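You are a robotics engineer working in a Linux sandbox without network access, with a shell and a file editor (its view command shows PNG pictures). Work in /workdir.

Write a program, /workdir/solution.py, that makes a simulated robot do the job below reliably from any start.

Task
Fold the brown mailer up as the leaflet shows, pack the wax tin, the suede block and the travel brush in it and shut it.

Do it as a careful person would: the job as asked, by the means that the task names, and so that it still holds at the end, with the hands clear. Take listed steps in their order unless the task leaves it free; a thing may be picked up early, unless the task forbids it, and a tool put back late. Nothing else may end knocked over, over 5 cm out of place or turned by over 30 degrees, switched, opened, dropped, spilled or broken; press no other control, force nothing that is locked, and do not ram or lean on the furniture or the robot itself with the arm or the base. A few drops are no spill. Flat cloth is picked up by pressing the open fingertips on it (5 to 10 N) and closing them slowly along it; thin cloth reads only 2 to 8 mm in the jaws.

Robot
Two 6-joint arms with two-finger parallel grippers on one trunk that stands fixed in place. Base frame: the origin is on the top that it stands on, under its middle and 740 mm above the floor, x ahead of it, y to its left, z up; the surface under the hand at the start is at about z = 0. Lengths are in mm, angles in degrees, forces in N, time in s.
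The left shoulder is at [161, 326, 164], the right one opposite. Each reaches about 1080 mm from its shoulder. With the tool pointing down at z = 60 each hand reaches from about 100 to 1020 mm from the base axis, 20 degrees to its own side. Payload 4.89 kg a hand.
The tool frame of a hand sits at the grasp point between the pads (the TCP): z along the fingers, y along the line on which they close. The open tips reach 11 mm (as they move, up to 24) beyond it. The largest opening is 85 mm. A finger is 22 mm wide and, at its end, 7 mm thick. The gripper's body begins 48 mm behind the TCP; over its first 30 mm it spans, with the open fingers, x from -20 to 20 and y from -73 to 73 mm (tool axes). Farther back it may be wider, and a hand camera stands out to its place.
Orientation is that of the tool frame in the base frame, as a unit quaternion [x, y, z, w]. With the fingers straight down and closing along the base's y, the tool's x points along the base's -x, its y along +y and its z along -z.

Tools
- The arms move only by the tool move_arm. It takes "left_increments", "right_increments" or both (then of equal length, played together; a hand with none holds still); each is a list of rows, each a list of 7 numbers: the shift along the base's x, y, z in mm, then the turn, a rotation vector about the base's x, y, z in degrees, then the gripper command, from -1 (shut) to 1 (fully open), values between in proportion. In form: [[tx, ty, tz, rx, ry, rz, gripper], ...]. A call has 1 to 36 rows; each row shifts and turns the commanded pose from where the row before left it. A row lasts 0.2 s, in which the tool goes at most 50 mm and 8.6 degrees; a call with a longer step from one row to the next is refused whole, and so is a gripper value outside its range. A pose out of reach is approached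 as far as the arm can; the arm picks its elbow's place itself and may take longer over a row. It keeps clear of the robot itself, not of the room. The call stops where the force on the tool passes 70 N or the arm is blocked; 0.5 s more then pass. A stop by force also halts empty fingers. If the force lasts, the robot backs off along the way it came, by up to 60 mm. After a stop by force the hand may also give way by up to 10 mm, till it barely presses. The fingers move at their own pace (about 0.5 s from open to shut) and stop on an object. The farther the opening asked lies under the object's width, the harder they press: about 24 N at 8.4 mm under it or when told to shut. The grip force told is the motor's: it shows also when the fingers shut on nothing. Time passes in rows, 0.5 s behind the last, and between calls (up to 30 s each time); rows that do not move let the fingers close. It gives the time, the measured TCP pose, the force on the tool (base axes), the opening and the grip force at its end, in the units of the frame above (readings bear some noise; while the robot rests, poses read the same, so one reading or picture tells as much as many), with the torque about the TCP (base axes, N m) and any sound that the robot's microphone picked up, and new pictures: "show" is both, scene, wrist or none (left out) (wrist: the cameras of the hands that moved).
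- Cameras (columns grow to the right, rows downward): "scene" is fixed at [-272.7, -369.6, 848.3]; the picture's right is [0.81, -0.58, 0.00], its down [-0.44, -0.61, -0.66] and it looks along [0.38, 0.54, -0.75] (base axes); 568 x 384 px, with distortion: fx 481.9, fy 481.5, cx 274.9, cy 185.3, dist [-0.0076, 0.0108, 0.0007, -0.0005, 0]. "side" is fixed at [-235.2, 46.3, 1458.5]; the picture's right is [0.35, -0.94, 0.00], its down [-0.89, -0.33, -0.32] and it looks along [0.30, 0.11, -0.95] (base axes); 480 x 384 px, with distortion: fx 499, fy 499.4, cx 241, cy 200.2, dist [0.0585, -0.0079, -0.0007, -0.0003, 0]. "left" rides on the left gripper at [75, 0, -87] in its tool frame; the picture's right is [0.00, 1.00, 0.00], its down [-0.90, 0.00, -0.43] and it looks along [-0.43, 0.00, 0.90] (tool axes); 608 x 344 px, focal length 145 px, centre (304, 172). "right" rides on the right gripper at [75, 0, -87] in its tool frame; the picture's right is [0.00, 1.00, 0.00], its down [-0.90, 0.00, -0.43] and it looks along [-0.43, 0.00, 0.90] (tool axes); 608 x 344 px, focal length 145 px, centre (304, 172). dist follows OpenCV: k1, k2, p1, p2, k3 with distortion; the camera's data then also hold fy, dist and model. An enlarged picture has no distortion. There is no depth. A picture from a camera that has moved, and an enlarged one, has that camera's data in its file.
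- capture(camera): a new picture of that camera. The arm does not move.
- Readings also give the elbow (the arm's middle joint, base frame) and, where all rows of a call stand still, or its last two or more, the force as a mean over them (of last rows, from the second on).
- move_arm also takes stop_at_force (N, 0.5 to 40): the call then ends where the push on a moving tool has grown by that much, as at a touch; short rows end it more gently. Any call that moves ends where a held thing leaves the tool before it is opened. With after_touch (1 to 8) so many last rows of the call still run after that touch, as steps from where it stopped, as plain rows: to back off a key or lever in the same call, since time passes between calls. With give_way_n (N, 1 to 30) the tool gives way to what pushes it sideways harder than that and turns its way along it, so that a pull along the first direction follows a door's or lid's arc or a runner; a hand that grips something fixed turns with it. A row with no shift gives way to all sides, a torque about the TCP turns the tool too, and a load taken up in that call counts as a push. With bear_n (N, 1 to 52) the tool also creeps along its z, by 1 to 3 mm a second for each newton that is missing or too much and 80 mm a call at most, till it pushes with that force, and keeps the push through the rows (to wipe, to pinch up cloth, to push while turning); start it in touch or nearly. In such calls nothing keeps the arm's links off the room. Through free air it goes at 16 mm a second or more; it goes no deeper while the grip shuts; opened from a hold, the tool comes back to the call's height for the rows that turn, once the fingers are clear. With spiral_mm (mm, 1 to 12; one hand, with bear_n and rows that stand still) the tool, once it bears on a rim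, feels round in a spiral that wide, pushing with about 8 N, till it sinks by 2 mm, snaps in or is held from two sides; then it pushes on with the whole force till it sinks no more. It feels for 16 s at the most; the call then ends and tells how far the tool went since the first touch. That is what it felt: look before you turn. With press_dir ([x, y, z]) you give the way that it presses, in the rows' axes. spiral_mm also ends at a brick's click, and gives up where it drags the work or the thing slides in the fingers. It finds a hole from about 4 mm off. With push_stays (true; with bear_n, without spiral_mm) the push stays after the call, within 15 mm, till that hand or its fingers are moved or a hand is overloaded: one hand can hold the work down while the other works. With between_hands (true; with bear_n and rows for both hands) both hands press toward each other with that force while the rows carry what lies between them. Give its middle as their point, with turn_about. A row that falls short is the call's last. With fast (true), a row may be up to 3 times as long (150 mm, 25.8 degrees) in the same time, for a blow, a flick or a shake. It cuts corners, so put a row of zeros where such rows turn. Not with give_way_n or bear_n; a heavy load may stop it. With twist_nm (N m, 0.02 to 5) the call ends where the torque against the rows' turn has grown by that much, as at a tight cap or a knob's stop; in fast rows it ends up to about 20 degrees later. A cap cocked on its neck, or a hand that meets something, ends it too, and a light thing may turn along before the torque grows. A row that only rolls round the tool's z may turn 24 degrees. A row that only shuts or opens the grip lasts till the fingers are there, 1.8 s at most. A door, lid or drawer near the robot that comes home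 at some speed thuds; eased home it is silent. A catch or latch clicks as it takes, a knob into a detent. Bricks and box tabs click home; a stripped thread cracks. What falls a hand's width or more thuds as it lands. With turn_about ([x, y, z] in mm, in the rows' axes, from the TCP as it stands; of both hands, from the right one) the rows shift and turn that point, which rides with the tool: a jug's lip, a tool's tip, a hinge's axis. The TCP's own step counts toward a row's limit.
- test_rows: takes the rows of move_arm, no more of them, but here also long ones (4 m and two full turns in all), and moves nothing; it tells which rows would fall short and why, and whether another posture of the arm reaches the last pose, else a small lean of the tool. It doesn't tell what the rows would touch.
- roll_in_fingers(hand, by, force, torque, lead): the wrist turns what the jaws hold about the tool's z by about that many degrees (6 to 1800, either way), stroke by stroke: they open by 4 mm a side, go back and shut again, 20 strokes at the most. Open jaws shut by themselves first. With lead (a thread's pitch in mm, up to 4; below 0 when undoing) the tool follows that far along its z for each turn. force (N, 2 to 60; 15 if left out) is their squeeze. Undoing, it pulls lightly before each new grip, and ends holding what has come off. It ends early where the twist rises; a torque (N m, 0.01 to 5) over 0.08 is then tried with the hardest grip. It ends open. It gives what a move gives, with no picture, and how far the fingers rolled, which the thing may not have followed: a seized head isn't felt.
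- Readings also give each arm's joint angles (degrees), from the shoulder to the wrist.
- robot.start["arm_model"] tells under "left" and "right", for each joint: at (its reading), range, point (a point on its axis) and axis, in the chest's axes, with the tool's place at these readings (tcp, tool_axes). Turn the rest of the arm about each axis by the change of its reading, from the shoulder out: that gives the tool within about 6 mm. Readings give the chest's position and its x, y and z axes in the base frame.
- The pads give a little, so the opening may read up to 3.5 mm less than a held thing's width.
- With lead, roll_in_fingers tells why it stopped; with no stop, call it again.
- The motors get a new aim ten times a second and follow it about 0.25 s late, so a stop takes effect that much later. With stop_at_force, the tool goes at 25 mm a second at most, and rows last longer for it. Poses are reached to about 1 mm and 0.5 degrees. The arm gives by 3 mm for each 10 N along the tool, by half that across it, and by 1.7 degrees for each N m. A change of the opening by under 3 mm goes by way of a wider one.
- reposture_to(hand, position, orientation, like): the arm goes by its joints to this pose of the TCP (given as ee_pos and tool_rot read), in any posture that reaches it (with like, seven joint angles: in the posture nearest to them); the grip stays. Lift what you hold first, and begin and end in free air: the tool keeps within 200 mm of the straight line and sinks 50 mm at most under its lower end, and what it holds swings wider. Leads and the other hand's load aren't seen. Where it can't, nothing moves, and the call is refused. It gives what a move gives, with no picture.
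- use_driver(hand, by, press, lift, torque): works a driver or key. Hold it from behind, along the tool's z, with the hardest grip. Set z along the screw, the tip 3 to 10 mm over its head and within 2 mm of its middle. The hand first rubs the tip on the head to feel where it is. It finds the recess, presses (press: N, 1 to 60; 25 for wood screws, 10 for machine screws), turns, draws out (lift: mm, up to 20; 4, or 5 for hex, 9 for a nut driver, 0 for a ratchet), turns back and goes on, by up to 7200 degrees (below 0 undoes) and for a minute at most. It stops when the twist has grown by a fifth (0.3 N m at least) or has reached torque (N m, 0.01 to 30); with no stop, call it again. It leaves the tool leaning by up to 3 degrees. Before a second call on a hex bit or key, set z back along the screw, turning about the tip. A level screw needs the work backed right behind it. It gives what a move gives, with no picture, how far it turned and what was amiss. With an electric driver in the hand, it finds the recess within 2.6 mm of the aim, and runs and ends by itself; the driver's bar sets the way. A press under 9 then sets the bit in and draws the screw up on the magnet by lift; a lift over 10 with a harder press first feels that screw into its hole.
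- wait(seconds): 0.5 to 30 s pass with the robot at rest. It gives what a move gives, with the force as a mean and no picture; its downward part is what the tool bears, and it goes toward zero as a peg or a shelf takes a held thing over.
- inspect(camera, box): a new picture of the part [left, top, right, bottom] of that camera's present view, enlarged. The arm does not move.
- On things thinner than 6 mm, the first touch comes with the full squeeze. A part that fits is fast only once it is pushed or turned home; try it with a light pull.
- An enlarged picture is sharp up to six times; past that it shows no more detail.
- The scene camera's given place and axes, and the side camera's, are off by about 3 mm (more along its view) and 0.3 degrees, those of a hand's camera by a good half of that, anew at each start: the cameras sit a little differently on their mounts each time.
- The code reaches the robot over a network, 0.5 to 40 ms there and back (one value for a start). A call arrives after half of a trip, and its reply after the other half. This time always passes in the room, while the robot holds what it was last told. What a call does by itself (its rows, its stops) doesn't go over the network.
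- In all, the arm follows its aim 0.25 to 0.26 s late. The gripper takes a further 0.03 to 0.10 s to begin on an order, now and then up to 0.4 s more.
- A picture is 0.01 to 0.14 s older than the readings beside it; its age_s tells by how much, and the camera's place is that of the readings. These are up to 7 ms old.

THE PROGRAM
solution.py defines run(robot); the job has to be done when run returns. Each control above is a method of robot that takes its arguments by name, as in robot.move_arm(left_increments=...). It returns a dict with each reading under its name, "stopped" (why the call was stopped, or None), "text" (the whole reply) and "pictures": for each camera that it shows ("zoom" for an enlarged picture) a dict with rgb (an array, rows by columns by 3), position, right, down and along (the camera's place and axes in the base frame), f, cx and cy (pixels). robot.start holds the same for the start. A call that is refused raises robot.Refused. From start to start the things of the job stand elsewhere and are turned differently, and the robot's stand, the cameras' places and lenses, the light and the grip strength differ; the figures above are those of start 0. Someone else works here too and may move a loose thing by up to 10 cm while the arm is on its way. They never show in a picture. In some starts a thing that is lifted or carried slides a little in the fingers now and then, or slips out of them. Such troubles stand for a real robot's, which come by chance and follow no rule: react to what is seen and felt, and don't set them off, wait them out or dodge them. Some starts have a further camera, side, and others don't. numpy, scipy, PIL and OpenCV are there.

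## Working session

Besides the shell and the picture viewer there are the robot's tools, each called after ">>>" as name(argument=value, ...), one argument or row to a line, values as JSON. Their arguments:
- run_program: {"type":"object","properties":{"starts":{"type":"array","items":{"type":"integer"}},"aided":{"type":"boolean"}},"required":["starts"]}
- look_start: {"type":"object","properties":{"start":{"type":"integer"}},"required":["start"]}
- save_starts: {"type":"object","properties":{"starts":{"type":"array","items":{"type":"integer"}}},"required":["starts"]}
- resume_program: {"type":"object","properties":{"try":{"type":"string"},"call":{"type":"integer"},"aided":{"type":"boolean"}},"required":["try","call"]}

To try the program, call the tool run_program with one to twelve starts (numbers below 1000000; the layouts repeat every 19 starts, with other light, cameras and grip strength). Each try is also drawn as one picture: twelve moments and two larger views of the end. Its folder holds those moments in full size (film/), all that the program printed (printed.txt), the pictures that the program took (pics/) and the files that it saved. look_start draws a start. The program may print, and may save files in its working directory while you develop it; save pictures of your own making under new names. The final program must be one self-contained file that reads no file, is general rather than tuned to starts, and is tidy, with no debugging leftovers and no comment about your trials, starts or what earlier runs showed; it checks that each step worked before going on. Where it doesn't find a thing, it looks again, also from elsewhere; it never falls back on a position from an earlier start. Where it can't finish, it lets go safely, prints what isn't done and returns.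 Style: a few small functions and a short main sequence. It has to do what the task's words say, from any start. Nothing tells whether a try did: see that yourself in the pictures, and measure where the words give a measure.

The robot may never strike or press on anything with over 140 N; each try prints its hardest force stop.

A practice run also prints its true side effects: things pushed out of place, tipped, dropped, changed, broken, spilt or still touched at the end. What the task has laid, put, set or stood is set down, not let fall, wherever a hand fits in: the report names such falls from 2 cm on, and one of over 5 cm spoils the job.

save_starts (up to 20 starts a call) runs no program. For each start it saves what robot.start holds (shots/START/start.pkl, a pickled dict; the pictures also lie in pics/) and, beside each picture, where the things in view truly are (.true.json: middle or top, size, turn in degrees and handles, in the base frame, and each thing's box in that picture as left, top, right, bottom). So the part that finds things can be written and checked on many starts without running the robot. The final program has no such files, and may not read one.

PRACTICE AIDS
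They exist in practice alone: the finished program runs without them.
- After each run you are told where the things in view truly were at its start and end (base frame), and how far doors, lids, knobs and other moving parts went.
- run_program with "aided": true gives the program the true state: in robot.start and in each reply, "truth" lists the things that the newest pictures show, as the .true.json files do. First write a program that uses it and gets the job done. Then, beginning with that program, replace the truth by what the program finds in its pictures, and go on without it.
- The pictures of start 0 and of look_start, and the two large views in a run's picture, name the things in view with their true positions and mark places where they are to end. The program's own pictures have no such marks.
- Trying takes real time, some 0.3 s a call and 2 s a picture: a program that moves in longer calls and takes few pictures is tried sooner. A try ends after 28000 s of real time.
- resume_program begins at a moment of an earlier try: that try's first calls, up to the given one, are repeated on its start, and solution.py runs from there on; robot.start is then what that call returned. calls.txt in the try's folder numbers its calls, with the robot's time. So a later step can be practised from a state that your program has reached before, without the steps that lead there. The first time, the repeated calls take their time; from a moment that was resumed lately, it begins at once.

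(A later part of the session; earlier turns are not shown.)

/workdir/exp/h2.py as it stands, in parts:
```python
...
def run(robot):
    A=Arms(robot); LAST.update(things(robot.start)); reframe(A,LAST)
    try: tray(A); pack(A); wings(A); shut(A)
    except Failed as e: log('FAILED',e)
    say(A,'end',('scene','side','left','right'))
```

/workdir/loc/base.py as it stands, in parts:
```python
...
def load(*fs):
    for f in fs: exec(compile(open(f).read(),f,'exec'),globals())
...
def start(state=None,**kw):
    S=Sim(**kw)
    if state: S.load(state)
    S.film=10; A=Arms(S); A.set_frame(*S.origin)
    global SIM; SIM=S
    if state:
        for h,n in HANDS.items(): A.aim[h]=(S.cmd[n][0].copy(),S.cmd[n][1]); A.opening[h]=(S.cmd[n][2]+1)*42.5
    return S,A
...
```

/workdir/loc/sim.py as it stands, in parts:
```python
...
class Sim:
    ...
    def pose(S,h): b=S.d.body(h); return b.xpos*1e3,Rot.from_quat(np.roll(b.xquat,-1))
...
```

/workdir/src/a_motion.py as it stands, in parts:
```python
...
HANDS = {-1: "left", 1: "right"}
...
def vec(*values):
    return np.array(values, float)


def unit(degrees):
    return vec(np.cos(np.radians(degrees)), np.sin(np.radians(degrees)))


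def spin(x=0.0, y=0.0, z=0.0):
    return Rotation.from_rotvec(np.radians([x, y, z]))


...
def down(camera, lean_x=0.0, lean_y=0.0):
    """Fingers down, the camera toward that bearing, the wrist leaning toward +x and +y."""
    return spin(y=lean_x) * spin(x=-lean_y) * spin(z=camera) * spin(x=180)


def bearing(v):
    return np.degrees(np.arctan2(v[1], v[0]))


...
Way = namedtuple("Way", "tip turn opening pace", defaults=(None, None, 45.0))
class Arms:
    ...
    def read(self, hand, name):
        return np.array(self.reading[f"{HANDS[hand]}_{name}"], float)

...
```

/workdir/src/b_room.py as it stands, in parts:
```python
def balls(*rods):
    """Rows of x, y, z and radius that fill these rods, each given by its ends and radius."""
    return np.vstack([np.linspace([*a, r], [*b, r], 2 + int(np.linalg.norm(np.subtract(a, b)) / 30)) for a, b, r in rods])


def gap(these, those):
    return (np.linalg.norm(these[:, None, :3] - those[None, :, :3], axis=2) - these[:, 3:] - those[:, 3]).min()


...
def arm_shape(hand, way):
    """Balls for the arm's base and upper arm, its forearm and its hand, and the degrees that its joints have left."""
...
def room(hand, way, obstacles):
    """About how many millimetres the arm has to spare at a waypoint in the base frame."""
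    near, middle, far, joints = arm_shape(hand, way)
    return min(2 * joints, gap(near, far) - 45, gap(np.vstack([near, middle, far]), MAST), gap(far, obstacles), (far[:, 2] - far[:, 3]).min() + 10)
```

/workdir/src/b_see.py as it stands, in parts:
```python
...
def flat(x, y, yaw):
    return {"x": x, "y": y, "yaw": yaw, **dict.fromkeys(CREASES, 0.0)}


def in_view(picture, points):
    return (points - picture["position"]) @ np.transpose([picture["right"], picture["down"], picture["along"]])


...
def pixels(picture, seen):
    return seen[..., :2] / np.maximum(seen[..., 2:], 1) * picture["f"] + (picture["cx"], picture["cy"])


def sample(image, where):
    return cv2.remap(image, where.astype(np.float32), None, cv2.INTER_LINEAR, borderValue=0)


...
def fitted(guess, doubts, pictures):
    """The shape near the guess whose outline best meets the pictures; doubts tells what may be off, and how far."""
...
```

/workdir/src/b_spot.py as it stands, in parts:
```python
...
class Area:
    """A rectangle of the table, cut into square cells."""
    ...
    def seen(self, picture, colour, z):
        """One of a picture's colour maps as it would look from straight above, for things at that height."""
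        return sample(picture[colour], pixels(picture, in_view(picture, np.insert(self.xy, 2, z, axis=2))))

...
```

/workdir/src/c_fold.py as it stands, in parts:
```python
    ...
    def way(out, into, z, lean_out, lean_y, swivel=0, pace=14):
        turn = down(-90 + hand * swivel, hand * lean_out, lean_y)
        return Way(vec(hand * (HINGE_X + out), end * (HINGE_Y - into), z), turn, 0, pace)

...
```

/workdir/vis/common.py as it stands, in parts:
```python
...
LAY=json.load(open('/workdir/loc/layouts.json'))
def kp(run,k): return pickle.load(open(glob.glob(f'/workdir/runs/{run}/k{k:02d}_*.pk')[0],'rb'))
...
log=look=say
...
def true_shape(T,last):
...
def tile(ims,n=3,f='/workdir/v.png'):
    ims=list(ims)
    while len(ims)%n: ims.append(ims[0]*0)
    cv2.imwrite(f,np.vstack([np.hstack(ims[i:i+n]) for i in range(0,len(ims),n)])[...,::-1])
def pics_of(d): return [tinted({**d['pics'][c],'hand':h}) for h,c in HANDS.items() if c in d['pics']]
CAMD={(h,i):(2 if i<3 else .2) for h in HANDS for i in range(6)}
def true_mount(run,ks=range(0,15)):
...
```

```bash
cd /workdir; ls -t exp | tr '\n' ' '; echo; grep -l -i -E "drag|slide" exp/*.py runs/*/log.txt runs/*/printed.txt 2>/dev/null | tr '\n' ' '; echo; ls runs | tr '\n' ' '; grep -n -i "friction\|mu" loc/sim.py | cut -c1-200 | head
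```

```text
h2.py dbg.py s1.py h3.py h1.py g5.py g4.py g3.py g2.py g1.py f3.py f4.py f2.py f1.py e9.py e8.py lib.py e7.py e6.py e5.py e4.py e3.py e2.py e1.py 
exp/e1.py exp/e2.py exp/f1.py exp/h2.py runs/012_start10/log.txt runs/013_start10/log.txt runs/029_start10/log.txt runs/029_start17/log.txt runs/029_start18/log.txt runs/029_start6/log.txt runs/032_start25/log.txt runs/032_start26/log.txt runs/032_start36/log.txt runs/032_start37/log.txt runs/003_start10/printed.txt runs/004_start10/printed.txt 
002_start11 003_start10 004_start10 005_start10 006_start10 007_start10 008_start10 009_start0 009_start11 009_start14 009_start15 009_start16 009_start8 010_start13 011_start10 012_start10 013_start10 014_start10 015_start10 016_start10 017_start10 018_start10 019_start10 020_start10 021_start10 022_start10 023_start10 024_start10 025_start10 026_start10 027_start10 028_start10 029_start10 029_start17 029_start18 029_start6 030_start18 031_start19 031_start20 031_start27 031_start30 031_start31 031_start32 031_start33 031_start35 032_start25 032_start26 032_start36 032_start37 2:import numpy as np, mujoco as mj, cv2, copy, pickle, kin
30:        if par: o+=f'<joint name="{n}" pos="{s(*piv,T/2)}" axis="{ax[0]} {ax[1]} 0" range="-172 172" stiffness="{P["k"]*L}" frictionloss="{P["k"]*L*np.radians(P["band"])}" solreffriction=".005 1" s
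62:        body+=f'<body name="{n}"><freejoint name="{n}"/><geom name="{n}" {g} mass="{m}" rgba="{col} 1" friction=".6" conaffinity="7"/></body>'
68:    return f'''<mujoco><option timestep="0.002" cone="elliptic" impratio="10" integrator="implicitfast"/><default><geom solref=".004 1" solimp=".98 .998 .0003" friction="{P['mu']}"/>
69:<default class="card"><geom density="{P['rho']}" priority="1" conaffinity="7" rgba=".75 .58 .38 1"/></default><default class="hand"><geom mass=".01" rgba=".25 .25 .25 1" friction=".8"/></default></
70:<asset>{''.join(meshes)}</asset><worldbody><geom name="table" type="plane" size="2 2 .1" conaffinity="7" rgba=".45 .6 .45 1"/>{body}</worldbody><contact>{''.join(f'<pair geom1="{h}a.pad" geom2="{h}
74:    def __init__(S,blank=(240,-10,-90),items=((500,-330,0),(600,-330,0),(500,-430,0)),mu=.37,k=6e-4,seed=0,err=0,band=8,rho=300,off=0):
75:        S.m=m=mj.MjModel.from_xml_string(xml(dict(mu=mu,k=k,band=band,rho=rho))); m.dof_armature[:6]=[.08]*3+[3e-4]*3; mj.mj_setConst(m,mj.MjData(m)); S.d=d=mj.MjData(m); S.rng=np.random.default_rn
96:                back=(sg*r>0)&(sg*(r+S.visc-q)>32); r[back]=sg*np.maximum(sg*(q-S.visc)[back]+32,0)
159:        mj.mj_multiRay(m,d,c-1.5*f,D.ravel(),None,1,-1,g,z,N,W*H,5.)
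```

```bash
cd /workdir; cat loc/q3.py | cut -c1-260 | head -60; cat loc/base.py | cut -c1-220 | head -40
```

```text
from base import *
import base,sys
def one(seed):
    r=np.random.default_rng(seed); mu=r.uniform(.27,.48); band=r.uniform(2,6); S,A=start('s5.pk',mu=mu,band=band,rho=r.uniform(250,400)); S.film=None; out=[]
    S.plast[HINGES.index('lid')]=-7
    for n in('wR','wL'): S.plast[HINGES.index(n)]-=4
    S.hold(30)
    def say(A,tag='',cams=None):
        if tag in('face','hook','off','free'): a=S.angles(); out.append(f"{tag[:2]} {a['lid']+a['back']-90:.0f}/{a['tuck']:.0f}")
    base.say=say
    def look():
        p,y,t=S.blank(); e=r.normal(0,1.5,3)*[1,1,.6]; A.set_frame(p[0]+e[0],p[1]+e[1],y+e[2]); return e
    look(); swing_lid(A); look(); back_up(A); e=look(); crease_tuck(A); tuck_in(A); press_lid(A); S.hold(300); a=S.angles()
    return f"mu{mu:.2f} b{band:.0f} e{e} "+' '.join(out[:-2])+' | '+' '.join(f'{k}={a[k]:.0f}' for k in('front','back','lid','tuck'))+f' f{S.fmax:.0f} '+' '.join(f'{k}={v:.0f}' for k,v in S.clear.items() if 'self' in k or 'arms' in k)+' '.join(k for k in S.see
from multiprocessing import Pool
for o in Pool(2).imap(one,range(10)): print(o)
import sys,time; sys.path.insert(0,'/workdir/loc')
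from sim import *
import sim
def load(*fs):
    for f in fs: exec(compile(open(f).read(),f,'exec'),globals())
import glob
load(*sorted(glob.glob('/workdir/src/[a-x]_*.py')))
np.set_printoptions(precision=1,suppress=True,linewidth=200)
def start(state=None,**kw):
    S=Sim(**kw)
    if state: S.load(state)
    S.film=10; A=Arms(S); A.set_frame(*S.origin)
    global SIM; SIM=S
    if state:
        for h,n in HANDS.items(): A.aim[h]=(S.cmd[n][0].copy(),S.cmd[n][1]); A.opening[h]=(S.cmd[n][2]+1)*42.5
    return S,A
def say(A,tag='',cams=None): SIM.say(tag)
def look(A,tag):
    SIM.say(tag); p,y,t=SIM.blank(); A.set_frame(p[0],p[1],y)
def log(*a): print(*a)
```

```bash
cd /workdir/vis; cat > s2.py <<'E'
from common import *
ims=[]
for s in map(int,sys.argv[1:]):
    L=LAY[str(s%19)]; ps=pics_of(kp(f'031_start{s}',1))+pics_of(kp(f'031_start{s}',2))
    area=Area((-450,-850),(800,850),4)
    T=np.array([area.seen(p,'table',0)+area.seen(p,'card',0).clip(0)*.9+.01*area.seen(p,'light',0) for p in ps]); C=np.array([area.seen(p,'rgb',0) for p in ps])
    im=np.take_along_axis(C,T.argmax(0)[None,...,None],0)[0].copy()
    for x in range(-400,800,200): im[::4,(x+450)//4]=255
    for y in range(-800,850,200): im[(y+850)//4,::4]=255
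    ims.append(im[::-1])
tile(ims,4)
E
python3 s2.py 27 30 33 35
```

```text
(no output)
```

View /workdir/v.png

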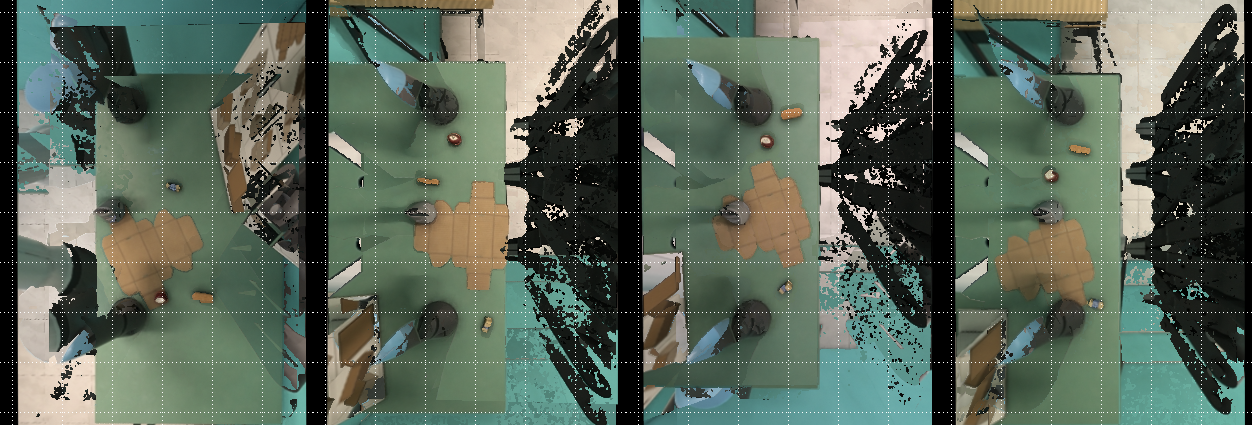

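```bash
cd /workdir/vis; cat > f3.py <<'E'
from common import *
rng=np.random.default_rng(0); R={}
for run in('032_start25','032_start26','032_start36','032_start37'):
    s=flat(240,-10,-90); mt=true_mount(run); m=dict.fromkeys(CAMD,0.)
    for i,f in enumerate(sorted(glob.glob(f'/workdir/runs/{run}/k*.pk'))):
        d=pickle.load(open(f,'rb')); s=true_shape(d['truth'],s)
        if d['tag']=='item' or (run[-2:]=='25' and i>15): continue
        pics=pics_of(d)
        doubts={'x':6,'y':6,'yaw':3,**{k:(6 if abs(s[k])>5 and not k.endswith(('wall','rim','inner')) and not(i>14 and 'ear' in k) else 0) for k in CREASES}}; doubts={k:v for k,v in doubts.items() if v}
        if i>14: doubts.update(front=1.5,back=3)
        g={**s,**{k:s[k]+rng.normal(0,v*.6) for k,v in doubts.items()},**m}
        if i<int(sys.argv[1]): doubts.update({k:v*float(sys.argv[2])**i for k,v in CAMD.items()})
        r,n,e=fitted(g,doubts,pics); m={k:r[k] for k in m}; E=spin(z=-s['yaw']).apply([r['x']-s['x'],r['y']-s['y'],0])
        R.setdefault((i,d['tag']),[]).append((E[0],E[1],r['yaw']-s['yaw'],n/len(e)))
    if len(sys.argv)>3: print(np.round(vec(*mt.values()),1).tolist()); print(np.round(vec(*m.values()),1).tolist())
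a=np.vstack([v for k,v in R.items() if k[0]<15]); b=np.vstack([v for k,v in R.items() if k[0]>=15])
print(sys.argv[1:3],np.round(np.sqrt((a**2).mean(0)),2).tolist(),np.abs(a).max(0),np.round(np.sqrt((b**2).mean(0)),2).tolist(),np.abs(b).max(0),round(min(a[:,3].min(),b[:,3].min()),2))
E
python3 f3.py 0 1; python3 f3.py 2 1 v; python3 f3.py 15 .8;  python3 - <<'E'
import sys; sys.path.insert(0,'/workdir/vis')
from common import *
for s in(19,20,27,30,31,32,33,35):
    p=pics_of(kp(f'031_start{s}',1))[1]; area=Area((100,-620),(260,-540),8) ; q=pics_of(kp(f'031_start{s}',2))[1]
    c=area.seen(q,'rgb',0).reshape(-1,3).astype(float); l=100*np.log(np.median(c,0)+8); print(s,np.median(c,0),round(l[0]-l[1]),round(l[1]-l[2]),end=' | ')
E
```

```text
['0', '1'] [1.73, 1.29, 0.38, 0.8] [4.1 3.6 1.1 1. ] [1.63, 1.31, 0.38, 0.79] [3.5 2.2 0.8 0.9] 0.4
[-0.2, -0.2, 2.9, -0.3, -0.0, -0.1, -1.1, -1.3, -3.3, -0.3, -0.0, 0.2]
[1.2, -0.8, 1.3, -0.1, -0.0, -0.1, 0.4, -0.6, -1.1, -0.2, 0.2, -0.1]
[-0.6, 0.5, -0.1, -0.0, 0.0, 0.1, -0.3, -1.1, 1.4, -0.1, -0.1, 0.0]
[0.0, -0.2, -0.4, -0.1, -0.1, 0.0, 0.0, -0.6, 1.9, -0.1, -0.0, -0.1]
[0.1, -0.8, 4.4, -0.1, 0.1, -0.0, -0.5, -0.4, -4.7, -0.3, 0.2, 0.0]
[2.0, -1.7, 2.6, 0.1, 0.1, -0.0, 1.5, -0.6, -2.4, -0.2, 0.4, -0.1]
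[-1.0, 0.1, 3.1, 0.2, 0.0, 0.2, 1.3, 0.1, -4.0, -0.1, -0.1, -0.1]
[0.5, -0.4, 2.2, 0.2, 0.1, 0.2, 1.9, 0.9, -1.3, -0.1, 0.1, -0.1]
['2', '1'] [1.51, 1.22, 0.44, 0.89] [3.  3.2 1.1 1. ] [1.4, 1.87, 0.4, 0.85] [2.7 3.5 1.  1. ] 0.63
['15', '.8'] [1.74, 1.09, 0.32, 0.95] [3.5 2.7 0.9 1. ] [1.45, 1.98, 0.81, 0.81] [2.8 4.1 3.  0.9] 0.57
19 [204. 186. 169.] 9 9 | 20 [130. 145. 120.] -10 18 | 27 [114. 134. 107.] -15 21 | 30 [ 90. 113.  88.] -21 23 | 31 [116. 141. 117.] -18 18 | 32 [143. 161. 138.] -11 15 | 33 [77. 98. 82.] -22 16 | 35 [ 91. 116.  89.] -23 25 | 
```

```bash
cd /workdir; ls runs/032_start26/pics | head -8; ls runs/032_start26/pics | wc -l; ls shots | tr '\n' ' '; python3 - <<'E'
import cv2,numpy as np,glob
ims=[]
for r in('25','26','36','37'):
    for c in('left','right'):
        f=sorted(glob.glob(f'runs/032_start{r}/pics/*_{c}.png'))[0]; im=cv2.imread(f); ims.append(cv2.resize(im[170:344,194:414],None,fx=1.5,fy=1.5,interpolation=cv2.INTER_CUBIC))
print(f)
cv2.imwrite('v.png',np.vstack([np.hstack(ims[:4]),np.hstack(ims[4:])]))
E
```

```text
000_left.json
000_left.png
000_right.json
000_right.png
000_scene.json
000_scene.png
000_side.json
000_side.png
534
0 1 10 11 12 13 14 15 16 17 18 2 3 4 5 6 7 8 9 runs/032_start37/pics/000_right.png
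```

View /workdir/v.png

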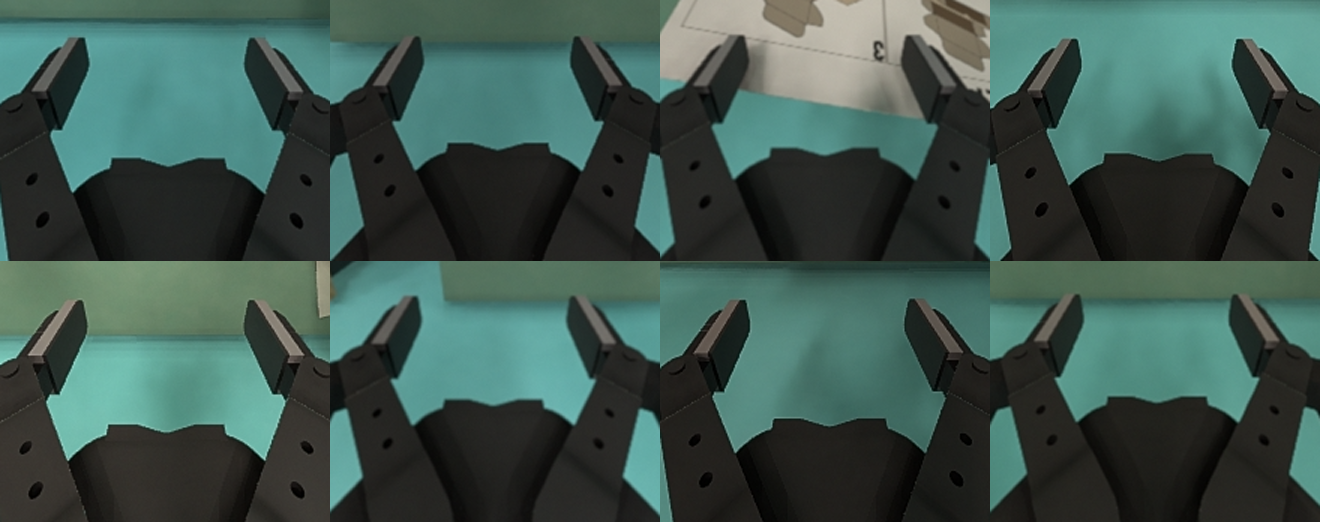

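```bash
cd /workdir; python3 - <<'E'
import cv2,numpy as np,glob,pickle
S=[pickle.load(open(f'shots/{i}/start.pkl','rb')) for i in range(19)]
ims=[s['pictures'][c]['rgb'].astype(np.float32) for s in S for c in('left','right')]
im=S[3]['pictures']['right']['rgb']; z=cv2.resize(im[180:320,214:394,::-1],None,fx=6,fy=6,interpolation=cv2.INTER_CUBIC); z=(255*(z/255.)**.6).astype(np.uint8)
ax=np.array([[0,1,0],[-.9,0,-.43],[-.43,0,.9]]); p=S[3]['pictures']['right']
from scipy.spatial.transform import Rotation as R
r=R.from_quat(S[3]['right_tool_rot']); ax=r.inv().apply([p['right'],p['down'],p['along']]); pos=r.inv().apply(p['position']-np.array(S[3]['right_ee_pos'])); print(ax.round(4),pos.round(2),p['f'],p['cx'],p['cy'])
for P in [(x,y,zz) for x in(-11,11) for y in(-42.6,42.6,-49.6,49.6) for zz in(11,-26)]+[(17.5,y,-54) for y in(-14,0,14)]:
    d=ax@(np.array(P)-pos); u=d[:2]/d[2]*p['f']+[p['cx'],p['cy']]; cv2.circle(z,(int((u[0]-214+.5)*6),int((u[1]-180+.5)*6)),3,(0,0,255),-1)
cv2.imwrite('v.png',z)
E
```

```text
[[ 1.000e-04  1.000e+00 -1.200e-03]
 [-9.033e-01 -5.000e-04 -4.289e-01]
 [-4.289e-01  1.200e-03  9.033e-01]] [ 75.6   -0.95 -87.5 ] 145.4 304.0 172.0
```

View /workdir/v.png

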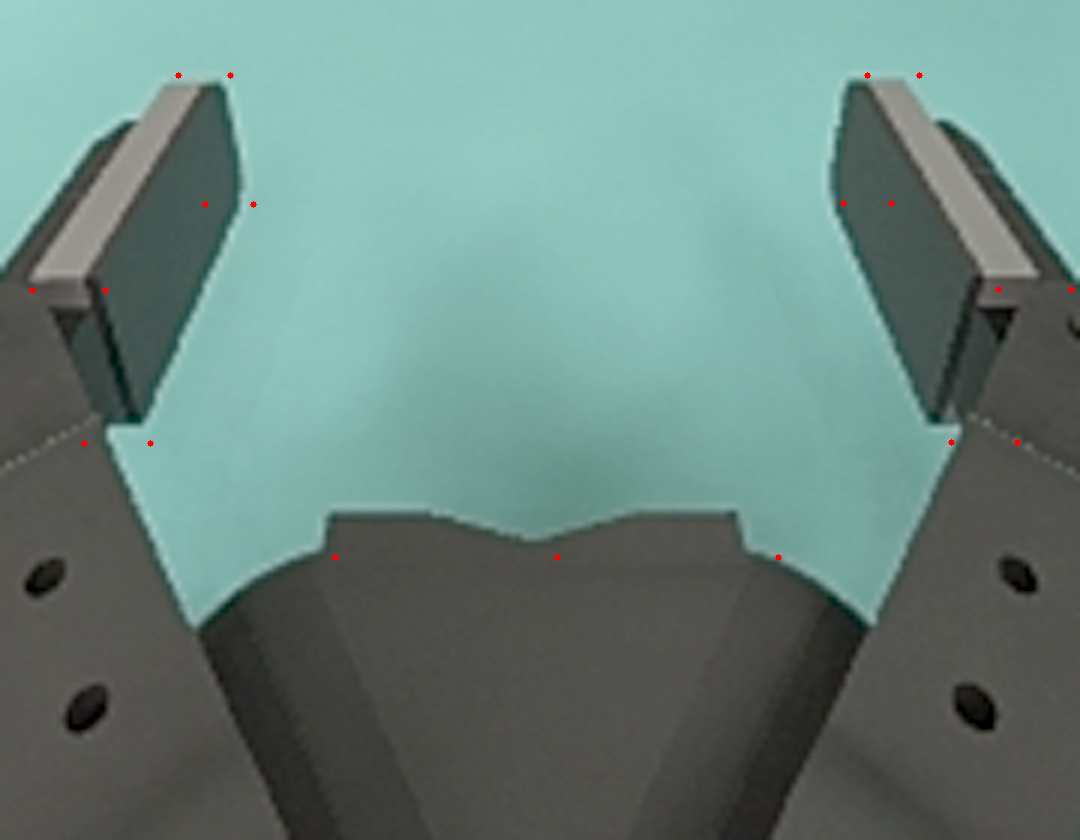

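```bash
cd /workdir/vis; cat > m1.py <<'E'
from common import *
def grip_edges(xp,zp,palm=True):
    segs=[((-11,42.6,8),(-11,42.6,-22),(0,-1,0)),((11,43.6,11),(11,48,11),(0,0,1))]+[((xp,8,zp),(xp,12,zp),(0,0,.5))]*palm
    pts=[(np.linspace(a,b,5)*(1,s,1),np.tile(np.multiply(n,(1,s,1)),(5,1))) for a,b,n in segs for s in(-1,1)]
    P,N=map(np.vstack,zip(*pts)); return P-.9*N,P+.9*N
def mount(p,place,turn,E):
    errors=np.mgrid[-4:4.1:.33,-4:4.1:.33,-7:7.1:.33].reshape(3,-1).T; g=cv2.GaussianBlur(p['rgb'][...,1].astype(np.float32),(0,0),.8)
    d,b=(sample(g,pixels(p,in_view(p,place+turn.apply(q))-errors[:,None])) for q in E)
    s=(b-d).sum(1); return errors[s.argmax()],s.max()
S=[pickle.load(open(f'/workdir/shots/{i}/start.pkl','rb')) for i in range(19)]
D=[(s['pictures'][c],np.array(s[c+'_ee_pos']),Rotation.from_quat(s[c+'_tool_rot'])) for s in S for c in('left','right')]
e0=np.array([mount(*d,grip_edges(0,0,False))[0] for d in D]); print('pads only mean',e0.mean(0),'sd',e0.std(0))
# where the palm's edge is, given the pads
A=[];B=[]
for (p,pl,t),e in zip(D,e0):
    cam=t.inv().apply(p['position']+e@[p['right'],p['down'],p['along']]-pl); g=cv2.GaussianBlur(p['rgb'][...,1].astype(np.float32),(0,0),.8)
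    u=int(pixels(p,in_view(p,pl+t.apply([17,10,-52]))-e)[0]); col=-np.gradient(g[245:295,u-2:u+3].mean(1)); k=col.argmax(); k=245+k+.5*(col[k-1]-col[k+1])/(col[k-1]-2*col[k]+col[k+1])
    ray=t.inv().apply(np.array(p['along'])+np.array(p['down'])*(k-p['cy'])/p['f']); A.append([cam[2]+(x-cam[0])*ray[2]/ray[0] for x in(-18,0,12,17.5,25,32)])
A=np.array(A); print(np.median(A,0),np.round(1.48*np.median(abs(A-np.median(A,0)),0),2).tolist())
E=grip_edges(17.5,np.median(A,0)[3]); e1=np.array([mount(*d,E)[0] for d in D]); print('all',e1.mean(0),e1.std(0),np.round((e1-e0).std(0),2).tolist())
for run in('25','26','36','37'):
    m=true_mount('032_start'+run); o=''
    for h,c in HANDS.items():
        j=json.load(open(f'/workdir/runs/032_start{run}/pics/000_{c}.json')); p={**j,'rgb':cv2.imread(f'/workdir/runs/032_start{run}/pics/000_{c}.png')[...,::-1]}; s=S[int(run)%19]
        if run=='25' and h<0: print(list(j))
        o+=f" {vec(*(m[h,i] for i in range(3)))} {mount(p,np.array(s[c+'_ee_pos']),Rotation.from_quat(s[c+'_tool_rot']),E)[0]} |"
    print(o)
E
python3 m1.py
```

```text
pads only mean [ 0.6 -0.8  2.7] sd [1.3 1.  2.1]
[-28.3 -39.3 -46.5 -49.9 -54.4 -58.6] [0.55, 0.38, 0.23, 0.34, 0.48, 0.56]
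all [ 0.6 -0.8  2.6] [1.3 1.  2. ] [0.09, 0.18, 0.41]
['position', 'right', 'down', 'along', 'f', 'cx', 'cy', 'age_s']
 [-0.2 -0.2  2.9] [-2.   3.3  5.2] | [-1.1 -1.3 -3.3] [ 2.6  2.6 -6. ] |
 [-0.6  0.5 -0.1] [ 3.9  3.9 -4.4] | [-0.3 -1.1  1.4] [-4.  -4.   3.2] |
 [ 0.1 -0.8  4.4] [-4.  -2.7  1.2] | [-0.5 -0.4 -4.7] [2.6 3.9 3.2] |
 [-1.   0.1  3.1] [ 1.6  2.6 -5.3] | [ 1.3  0.1 -4. ] [-3.7  3.9  0.9] |
```

```bash
cd /workdir/vis; cat > m2.py <<'E'
from common import *
exec(open('m1.py').read().split('S=[pickle')[0])
E=grip_edges(12,-46.5); out=[]
for run in('25','26','36','37'):
    m=true_mount('032_start'+run); o=''; k=kp('032_start'+run,1)
    for h,c in HANDS.items():
        j=json.load(open(f'/workdir/runs/032_start{run}/pics/000_{c}.json')); p={**{a:np.array(b) for a,b in j.items()},'rgb':cv2.imread(f'/workdir/runs/032_start{run}/pics/000_{c}.png')[...,::-1]}
        q=k['pics'][c]; pl,t=k['hands'][h][:2]; M=lambda p:np.array([p['right'],p['down'],p['along']])
        turn=Rotation.from_matrix(M(p).T@M(q))*t; place=p['position']+M(p).T@M(q)@(pl-q['position'])
        e=mount(p,place,turn,E)[0]; tm=vec(*(m[h,i] for i in range(6))); rel=t.inv().apply(q['position']-pl)
        print(run,c[0],tm,e,e-tm[:3],rel-[75,0,-87],np.round(p['f'],1)); out.append(e-tm[:3])
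print(np.mean(out,0),np.std(out,0))
E
python3 m2.py
```

```text
25 l [-0.2 -0.2  2.9 -0.3 -0.  -0.1] [-0.4 -0.4  6.5] [-0.2 -0.1  3.6] [ 0.9 -0.   0.1] 145.4
25 r [-1.1 -1.3 -3.3 -0.3 -0.   0.2] [-1.4 -2.  -0.1] [-0.3 -0.7  3.3] [-0.8  0.5 -0.3] 145.4
26 l [-0.6  0.5 -0.1 -0.   0.   0.1] [-0.  -0.7  2.9] [ 0.6 -1.2  3. ] [-0.5  0.3  0.4] 145.4
26 r [-0.3 -1.1  1.4 -0.1 -0.1  0. ] [-0.7 -1.7  3.6] [-0.4 -0.6  2.1] [ 1.4  0.  -0.6] 145.4
36 l [ 0.1 -0.8  4.4 -0.1  0.1 -0. ] [ 0.6 -1.   6.9] [ 0.5 -0.3  2.4] [-0.1 -0.5  0.9] 145.4
36 r [-0.5 -0.4 -4.7 -0.3  0.2  0. ] [-0.4 -0.4 -1.1] [ 0.2 -0.   3.6] [ 0.6  1.1 -0. ] 145.4
37 l [-1.   0.1  3.1  0.2  0.   0.2] [-2.  -1.   5.9] [-1.  -1.2  2.8] [0.2 1.4 0.2] 145.4
37 r [ 1.3  0.1 -4.  -0.1 -0.1 -0.1] [ 0.6 -1.  -1.1] [-0.7 -1.1  2.9] [-0.3 -0.9 -1.1] 145.4
[-0.2 -0.6  3. ] [0.5 0.4 0.5]
```

```bash
cd /workdir/vis; cat > s3.py <<'E'
from common import *
ims=[]
for s in (31,32,27,19):
    L=LAY[str(s%19)]; ps=pics_of(kp(f'031_start{s}',1))+pics_of(kp(f'031_start{s}',2)); row=[]
    for k,h in(('brush',22),('tin',17),('block',16)):
        area=Area(np.subtract(L[k][:2],70),np.add(L[k][:2],70),1); i=1 if L[k][1]<0 else 0
        for p in (ps[i],ps[i+2]): ims.append(cv2.resize(area.seen(p,'rgb',h)[::-1],(175,175)))
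        if k=='brush':
            p=ps[i]; c=np.median(Area(np.subtract(L[k][:2],7),np.add(L[k][:2],7),1).seen(p,'rgb',h).reshape(-1,3),0); d=np.median(Area(np.subtract(L['box'][:2],27),np.add(L['box'][:2],27),1).seen(p,'rgb',1).reshape(-1,3),0)
            f=lambda c:(c,(-100*np.diff(np.log(c+8))).round()); print(s,*f(c),*f(d))
tile(ims,6)
E
python3 s3.py
```

```text
31 [161. 118.  74.] [29. 43.] [118.  97.  69.] [18. 31.]
32 [155. 110.  70.] [32. 41.] [143. 113.  81.] [22. 31.]
27 [144.  104.5  63. ] [30. 46.] [156. 123.  86.] [22. 33.]
19 [104.   78.5  53.5] [26. 34.] [171. 137.  97.] [21. 32.]
```

View /workdir/v.png

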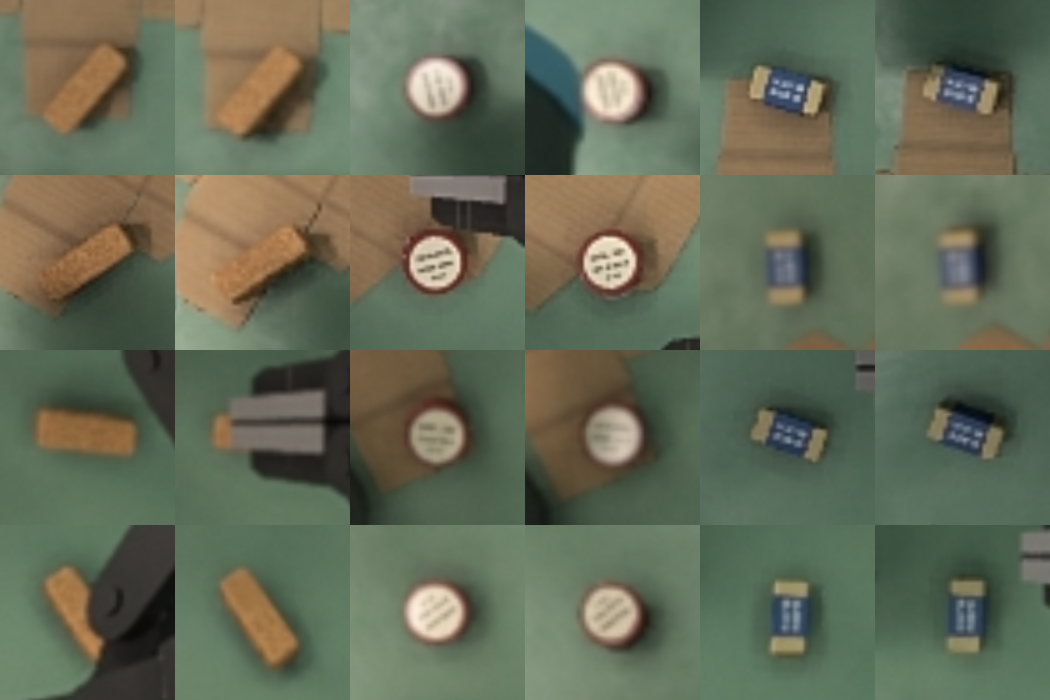

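```bash
cd /workdir/vis; cat > r1.py <<'E'
from common import *
NO=balls(((2000,0,0),(2000,0,10),1))
def B(pose,way): return way._replace(tip=vec(*pose[:2],0)+spin(z=pose[2]).apply(way.tip),turn=spin(z=pose[2])*way.turn)
def body(h,w): return np.vstack(arm_shape(h,w)[:3])
def both(h,w,other): return min(room(h,w,other),gap(body(h,w),other))
def grip(hinge,out,a): return Way(vec(*(hinge+out*28*unit(a)[0]),28*unit(a)[1]),spin(z=bearing(out)-90)*down(0,0,90-a))
def catch(hinge,out,L): return Way(vec(*(hinge+out*(L+16)),3),down(bearing(out)))
def pin(pose,spots,others):
    best=(-999,)
    for s in spots:
        for c in range(0,360,45):
            for lx in(-24,-12,0,12,24):
                for ly in(-24,-12,0,12,24):
                    r=min(both(-1,B(pose,Way(vec(*s,3),down(c,lx,ly))),others),35)-np.hypot(lx,ly)/10
                    if r>best[0]: best=(round(r),s,c,lx,ly)
    return best
T=(vec(30,205.3),vec(0,1))
if __name__=='__main__':
  for k,L in LAY.items():
    p=L['box']
    if p[2]<0:
        c,g=B(p,catch(*T,56)),B(p,grip(*T,58)); O=np.vstack([body(1,c),body(1,g)])
        print(k,p,round(room(1,c,NO)),round(room(1,g,NO)),round(both(-1,B(p,Way(vec(15,135,3),down(180,-10,-25))),O)),pin(p,[(15,135)],O) if k in'0 8 9 13 5'.split() else '')
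    else:
        for x in(-54,-30,30):
            F=(vec(x,-48.7),vec(0,-1)); c,g=B(p,catch(*F,61)),B(p,grip(*F,58)); O=np.vstack([body(1,c),body(1,g)])
            print(k,p,x,round(room(1,c,NO)),round(room(1,g,NO)),pin(p,[(x,20),(x+25,20),(x+40,60)],O))
E
time python3 r1.py
```

```text
0 [52, 166, -126] 83 61 -33 (34, (15, 135), 135, 0, -12)
1 [132, 63, -86] 63 61 45 
2 [178, -49, -85] 37 61 45 
3 [203, 14, -86] 46 61 45 
4 [142, 94, -98] 82 61 45 
5 [108, 169, -99] 83 61 -41 (33, (15, 135), 315, 12, -12)
6 [163, -5, -83] 44 61 45 
7 [145, 49, -99] 75 61 45 
8 [98, -184, -65] -1 61 37 (33, (15, 135), 225, -24, 0)
9 [154, -21, -60] 17 61 45 (33, (15, 135), 270, -12, -12)
10 [200, 42, -90] 56 61 45 
11 [222, -91, 87] -54 43 61 (35, (-14, 60), 0, 0, 0)
11 [222, -91, 87] -30 49 61 (35, (10, 60), 0, 0, 0)
11 [222, -91, 87] 30 63 61 (35, (70, 60), 45, 0, 0)
12 [184, 44, -92] 61 61 45 
13 [153, -58, -120] 72 61 45 (34, (15, 135), 135, 0, -12)
14 [154, -6, 109] -54 39 61 (27, (-54, 20), 90, 12, 0)
14 [154, -6, 109] -30 45 61 (32, (-5, 20), 45, 24, -12)
14 [154, -6, 109] 30 57 61 (31, (70, 60), 135, 12, -24)
15 [102, -136, 89] -54 23 55 (32, (-29, 20), 0, 24, -12)
15 [102, -136, 89] -30 39 61 (29, (10, 60), 180, 24, -24)
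15 [102, -136, 89] 30 71 61 (17, (55, 20), 180, 12, 0)
16 [39, -176, 107] -54 2 28 (10, (-29, 20), 0, 24, -24)
16 [39, -176, 107] -30 17 47 (10, (-5, 20), 90, 24, -24)
16 [39, -176, 107] 30 55 61 (4, (55, 20), 135, 24, -24)
17 [170, -51, -98] 51 61 45 
18 [163, 87, -98] 78 61 45 
real	0m17.775s
user	0m17.310s
sys	0m0.107s
```

```bash
cd /workdir/vis; cat > r2.py <<'E'
from r1 import *
F=(vec(-30,-48.7),vec(0,-1))
SB={'a':Way(vec(340,250,280),down(180)),'b':Way(vec(360,450,280),down(180)),'c':Way(vec(400,380,300),down(180,20)),'d':Way(vec(330,530,280),down(180))}
for edge in(275,322):
  R=[]
  for yaw in(-170,-160,-150,-140):
    for y in(60,90,120,150):
        far=max((spin(z=yaw).apply([x,292,0])[0] for x in(10,50))); x=min(edge-6-far,200); p=(x,y,yaw)
        e=B(p,grip(*F,90)); re={k:round(both(1,e,body(-1,w))) for k,w in SB.items()}
        c,g=B(p,catch(*T,56)),B(p,grip(*T,58)); O=np.vstack([body(1,c),body(1,g)])
        R.append((min(max(re.values()),room(1,c,NO),room(1,g,NO)),f"{edge} {x:.0f} {y} {yaw} end {re} catch {room(1,c,NO):.0f} pinch {room(1,g,NO):.0f}",p,O))
  for r in sorted(R,key=lambda r:-r[0])[:4]: print(r[1],pin(r[2],[(15,135)],r[3]))
E
python3 r2.py
```

```text
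275 179 150 -160 end {'a': 54, 'b': -20, 'c': 9, 'd': -5} catch 80 pinch 35 (34, (15, 135), 135, 0, -12)
275 132 90 -150 end {'a': 25, 'b': 28, 'c': 5, 'd': 17} catch 49 pinch 31 (34, (15, 135), 135, 0, -12)
275 179 120 -160 end {'a': 63, 'b': -1, 'c': 17, 'd': 20} catch 60 pinch 20 (34, (15, 135), 135, 0, -12)
275 89 60 -140 end {'a': 12, 'b': 12, 'c': 12, 'd': 12} catch 45 pinch 37 (34, (15, 135), 135, 0, -12)
322 179 90 -150 end {'a': 59, 'b': 22, 'c': 22, 'd': 42} catch 74 pinch 61 (34, (15, 135), 135, 0, -12)
322 179 60 -150 end {'a': 57, 'b': 50, 'c': 45, 'd': 57} catch 56 pinch 51 (34, (15, 135), 135, 0, -12)
322 179 120 -150 end {'a': 47, 'b': -4, 'c': 4, 'd': 21} catch 83 pinch 61 (34, (15, 135), 135, 0, -12)
322 136 60 -140 end {'a': 45, 'b': 43, 'c': 36, 'd': 42} catch 70 pinch 61 (34, (15, 135), 135, 0, -12)
```

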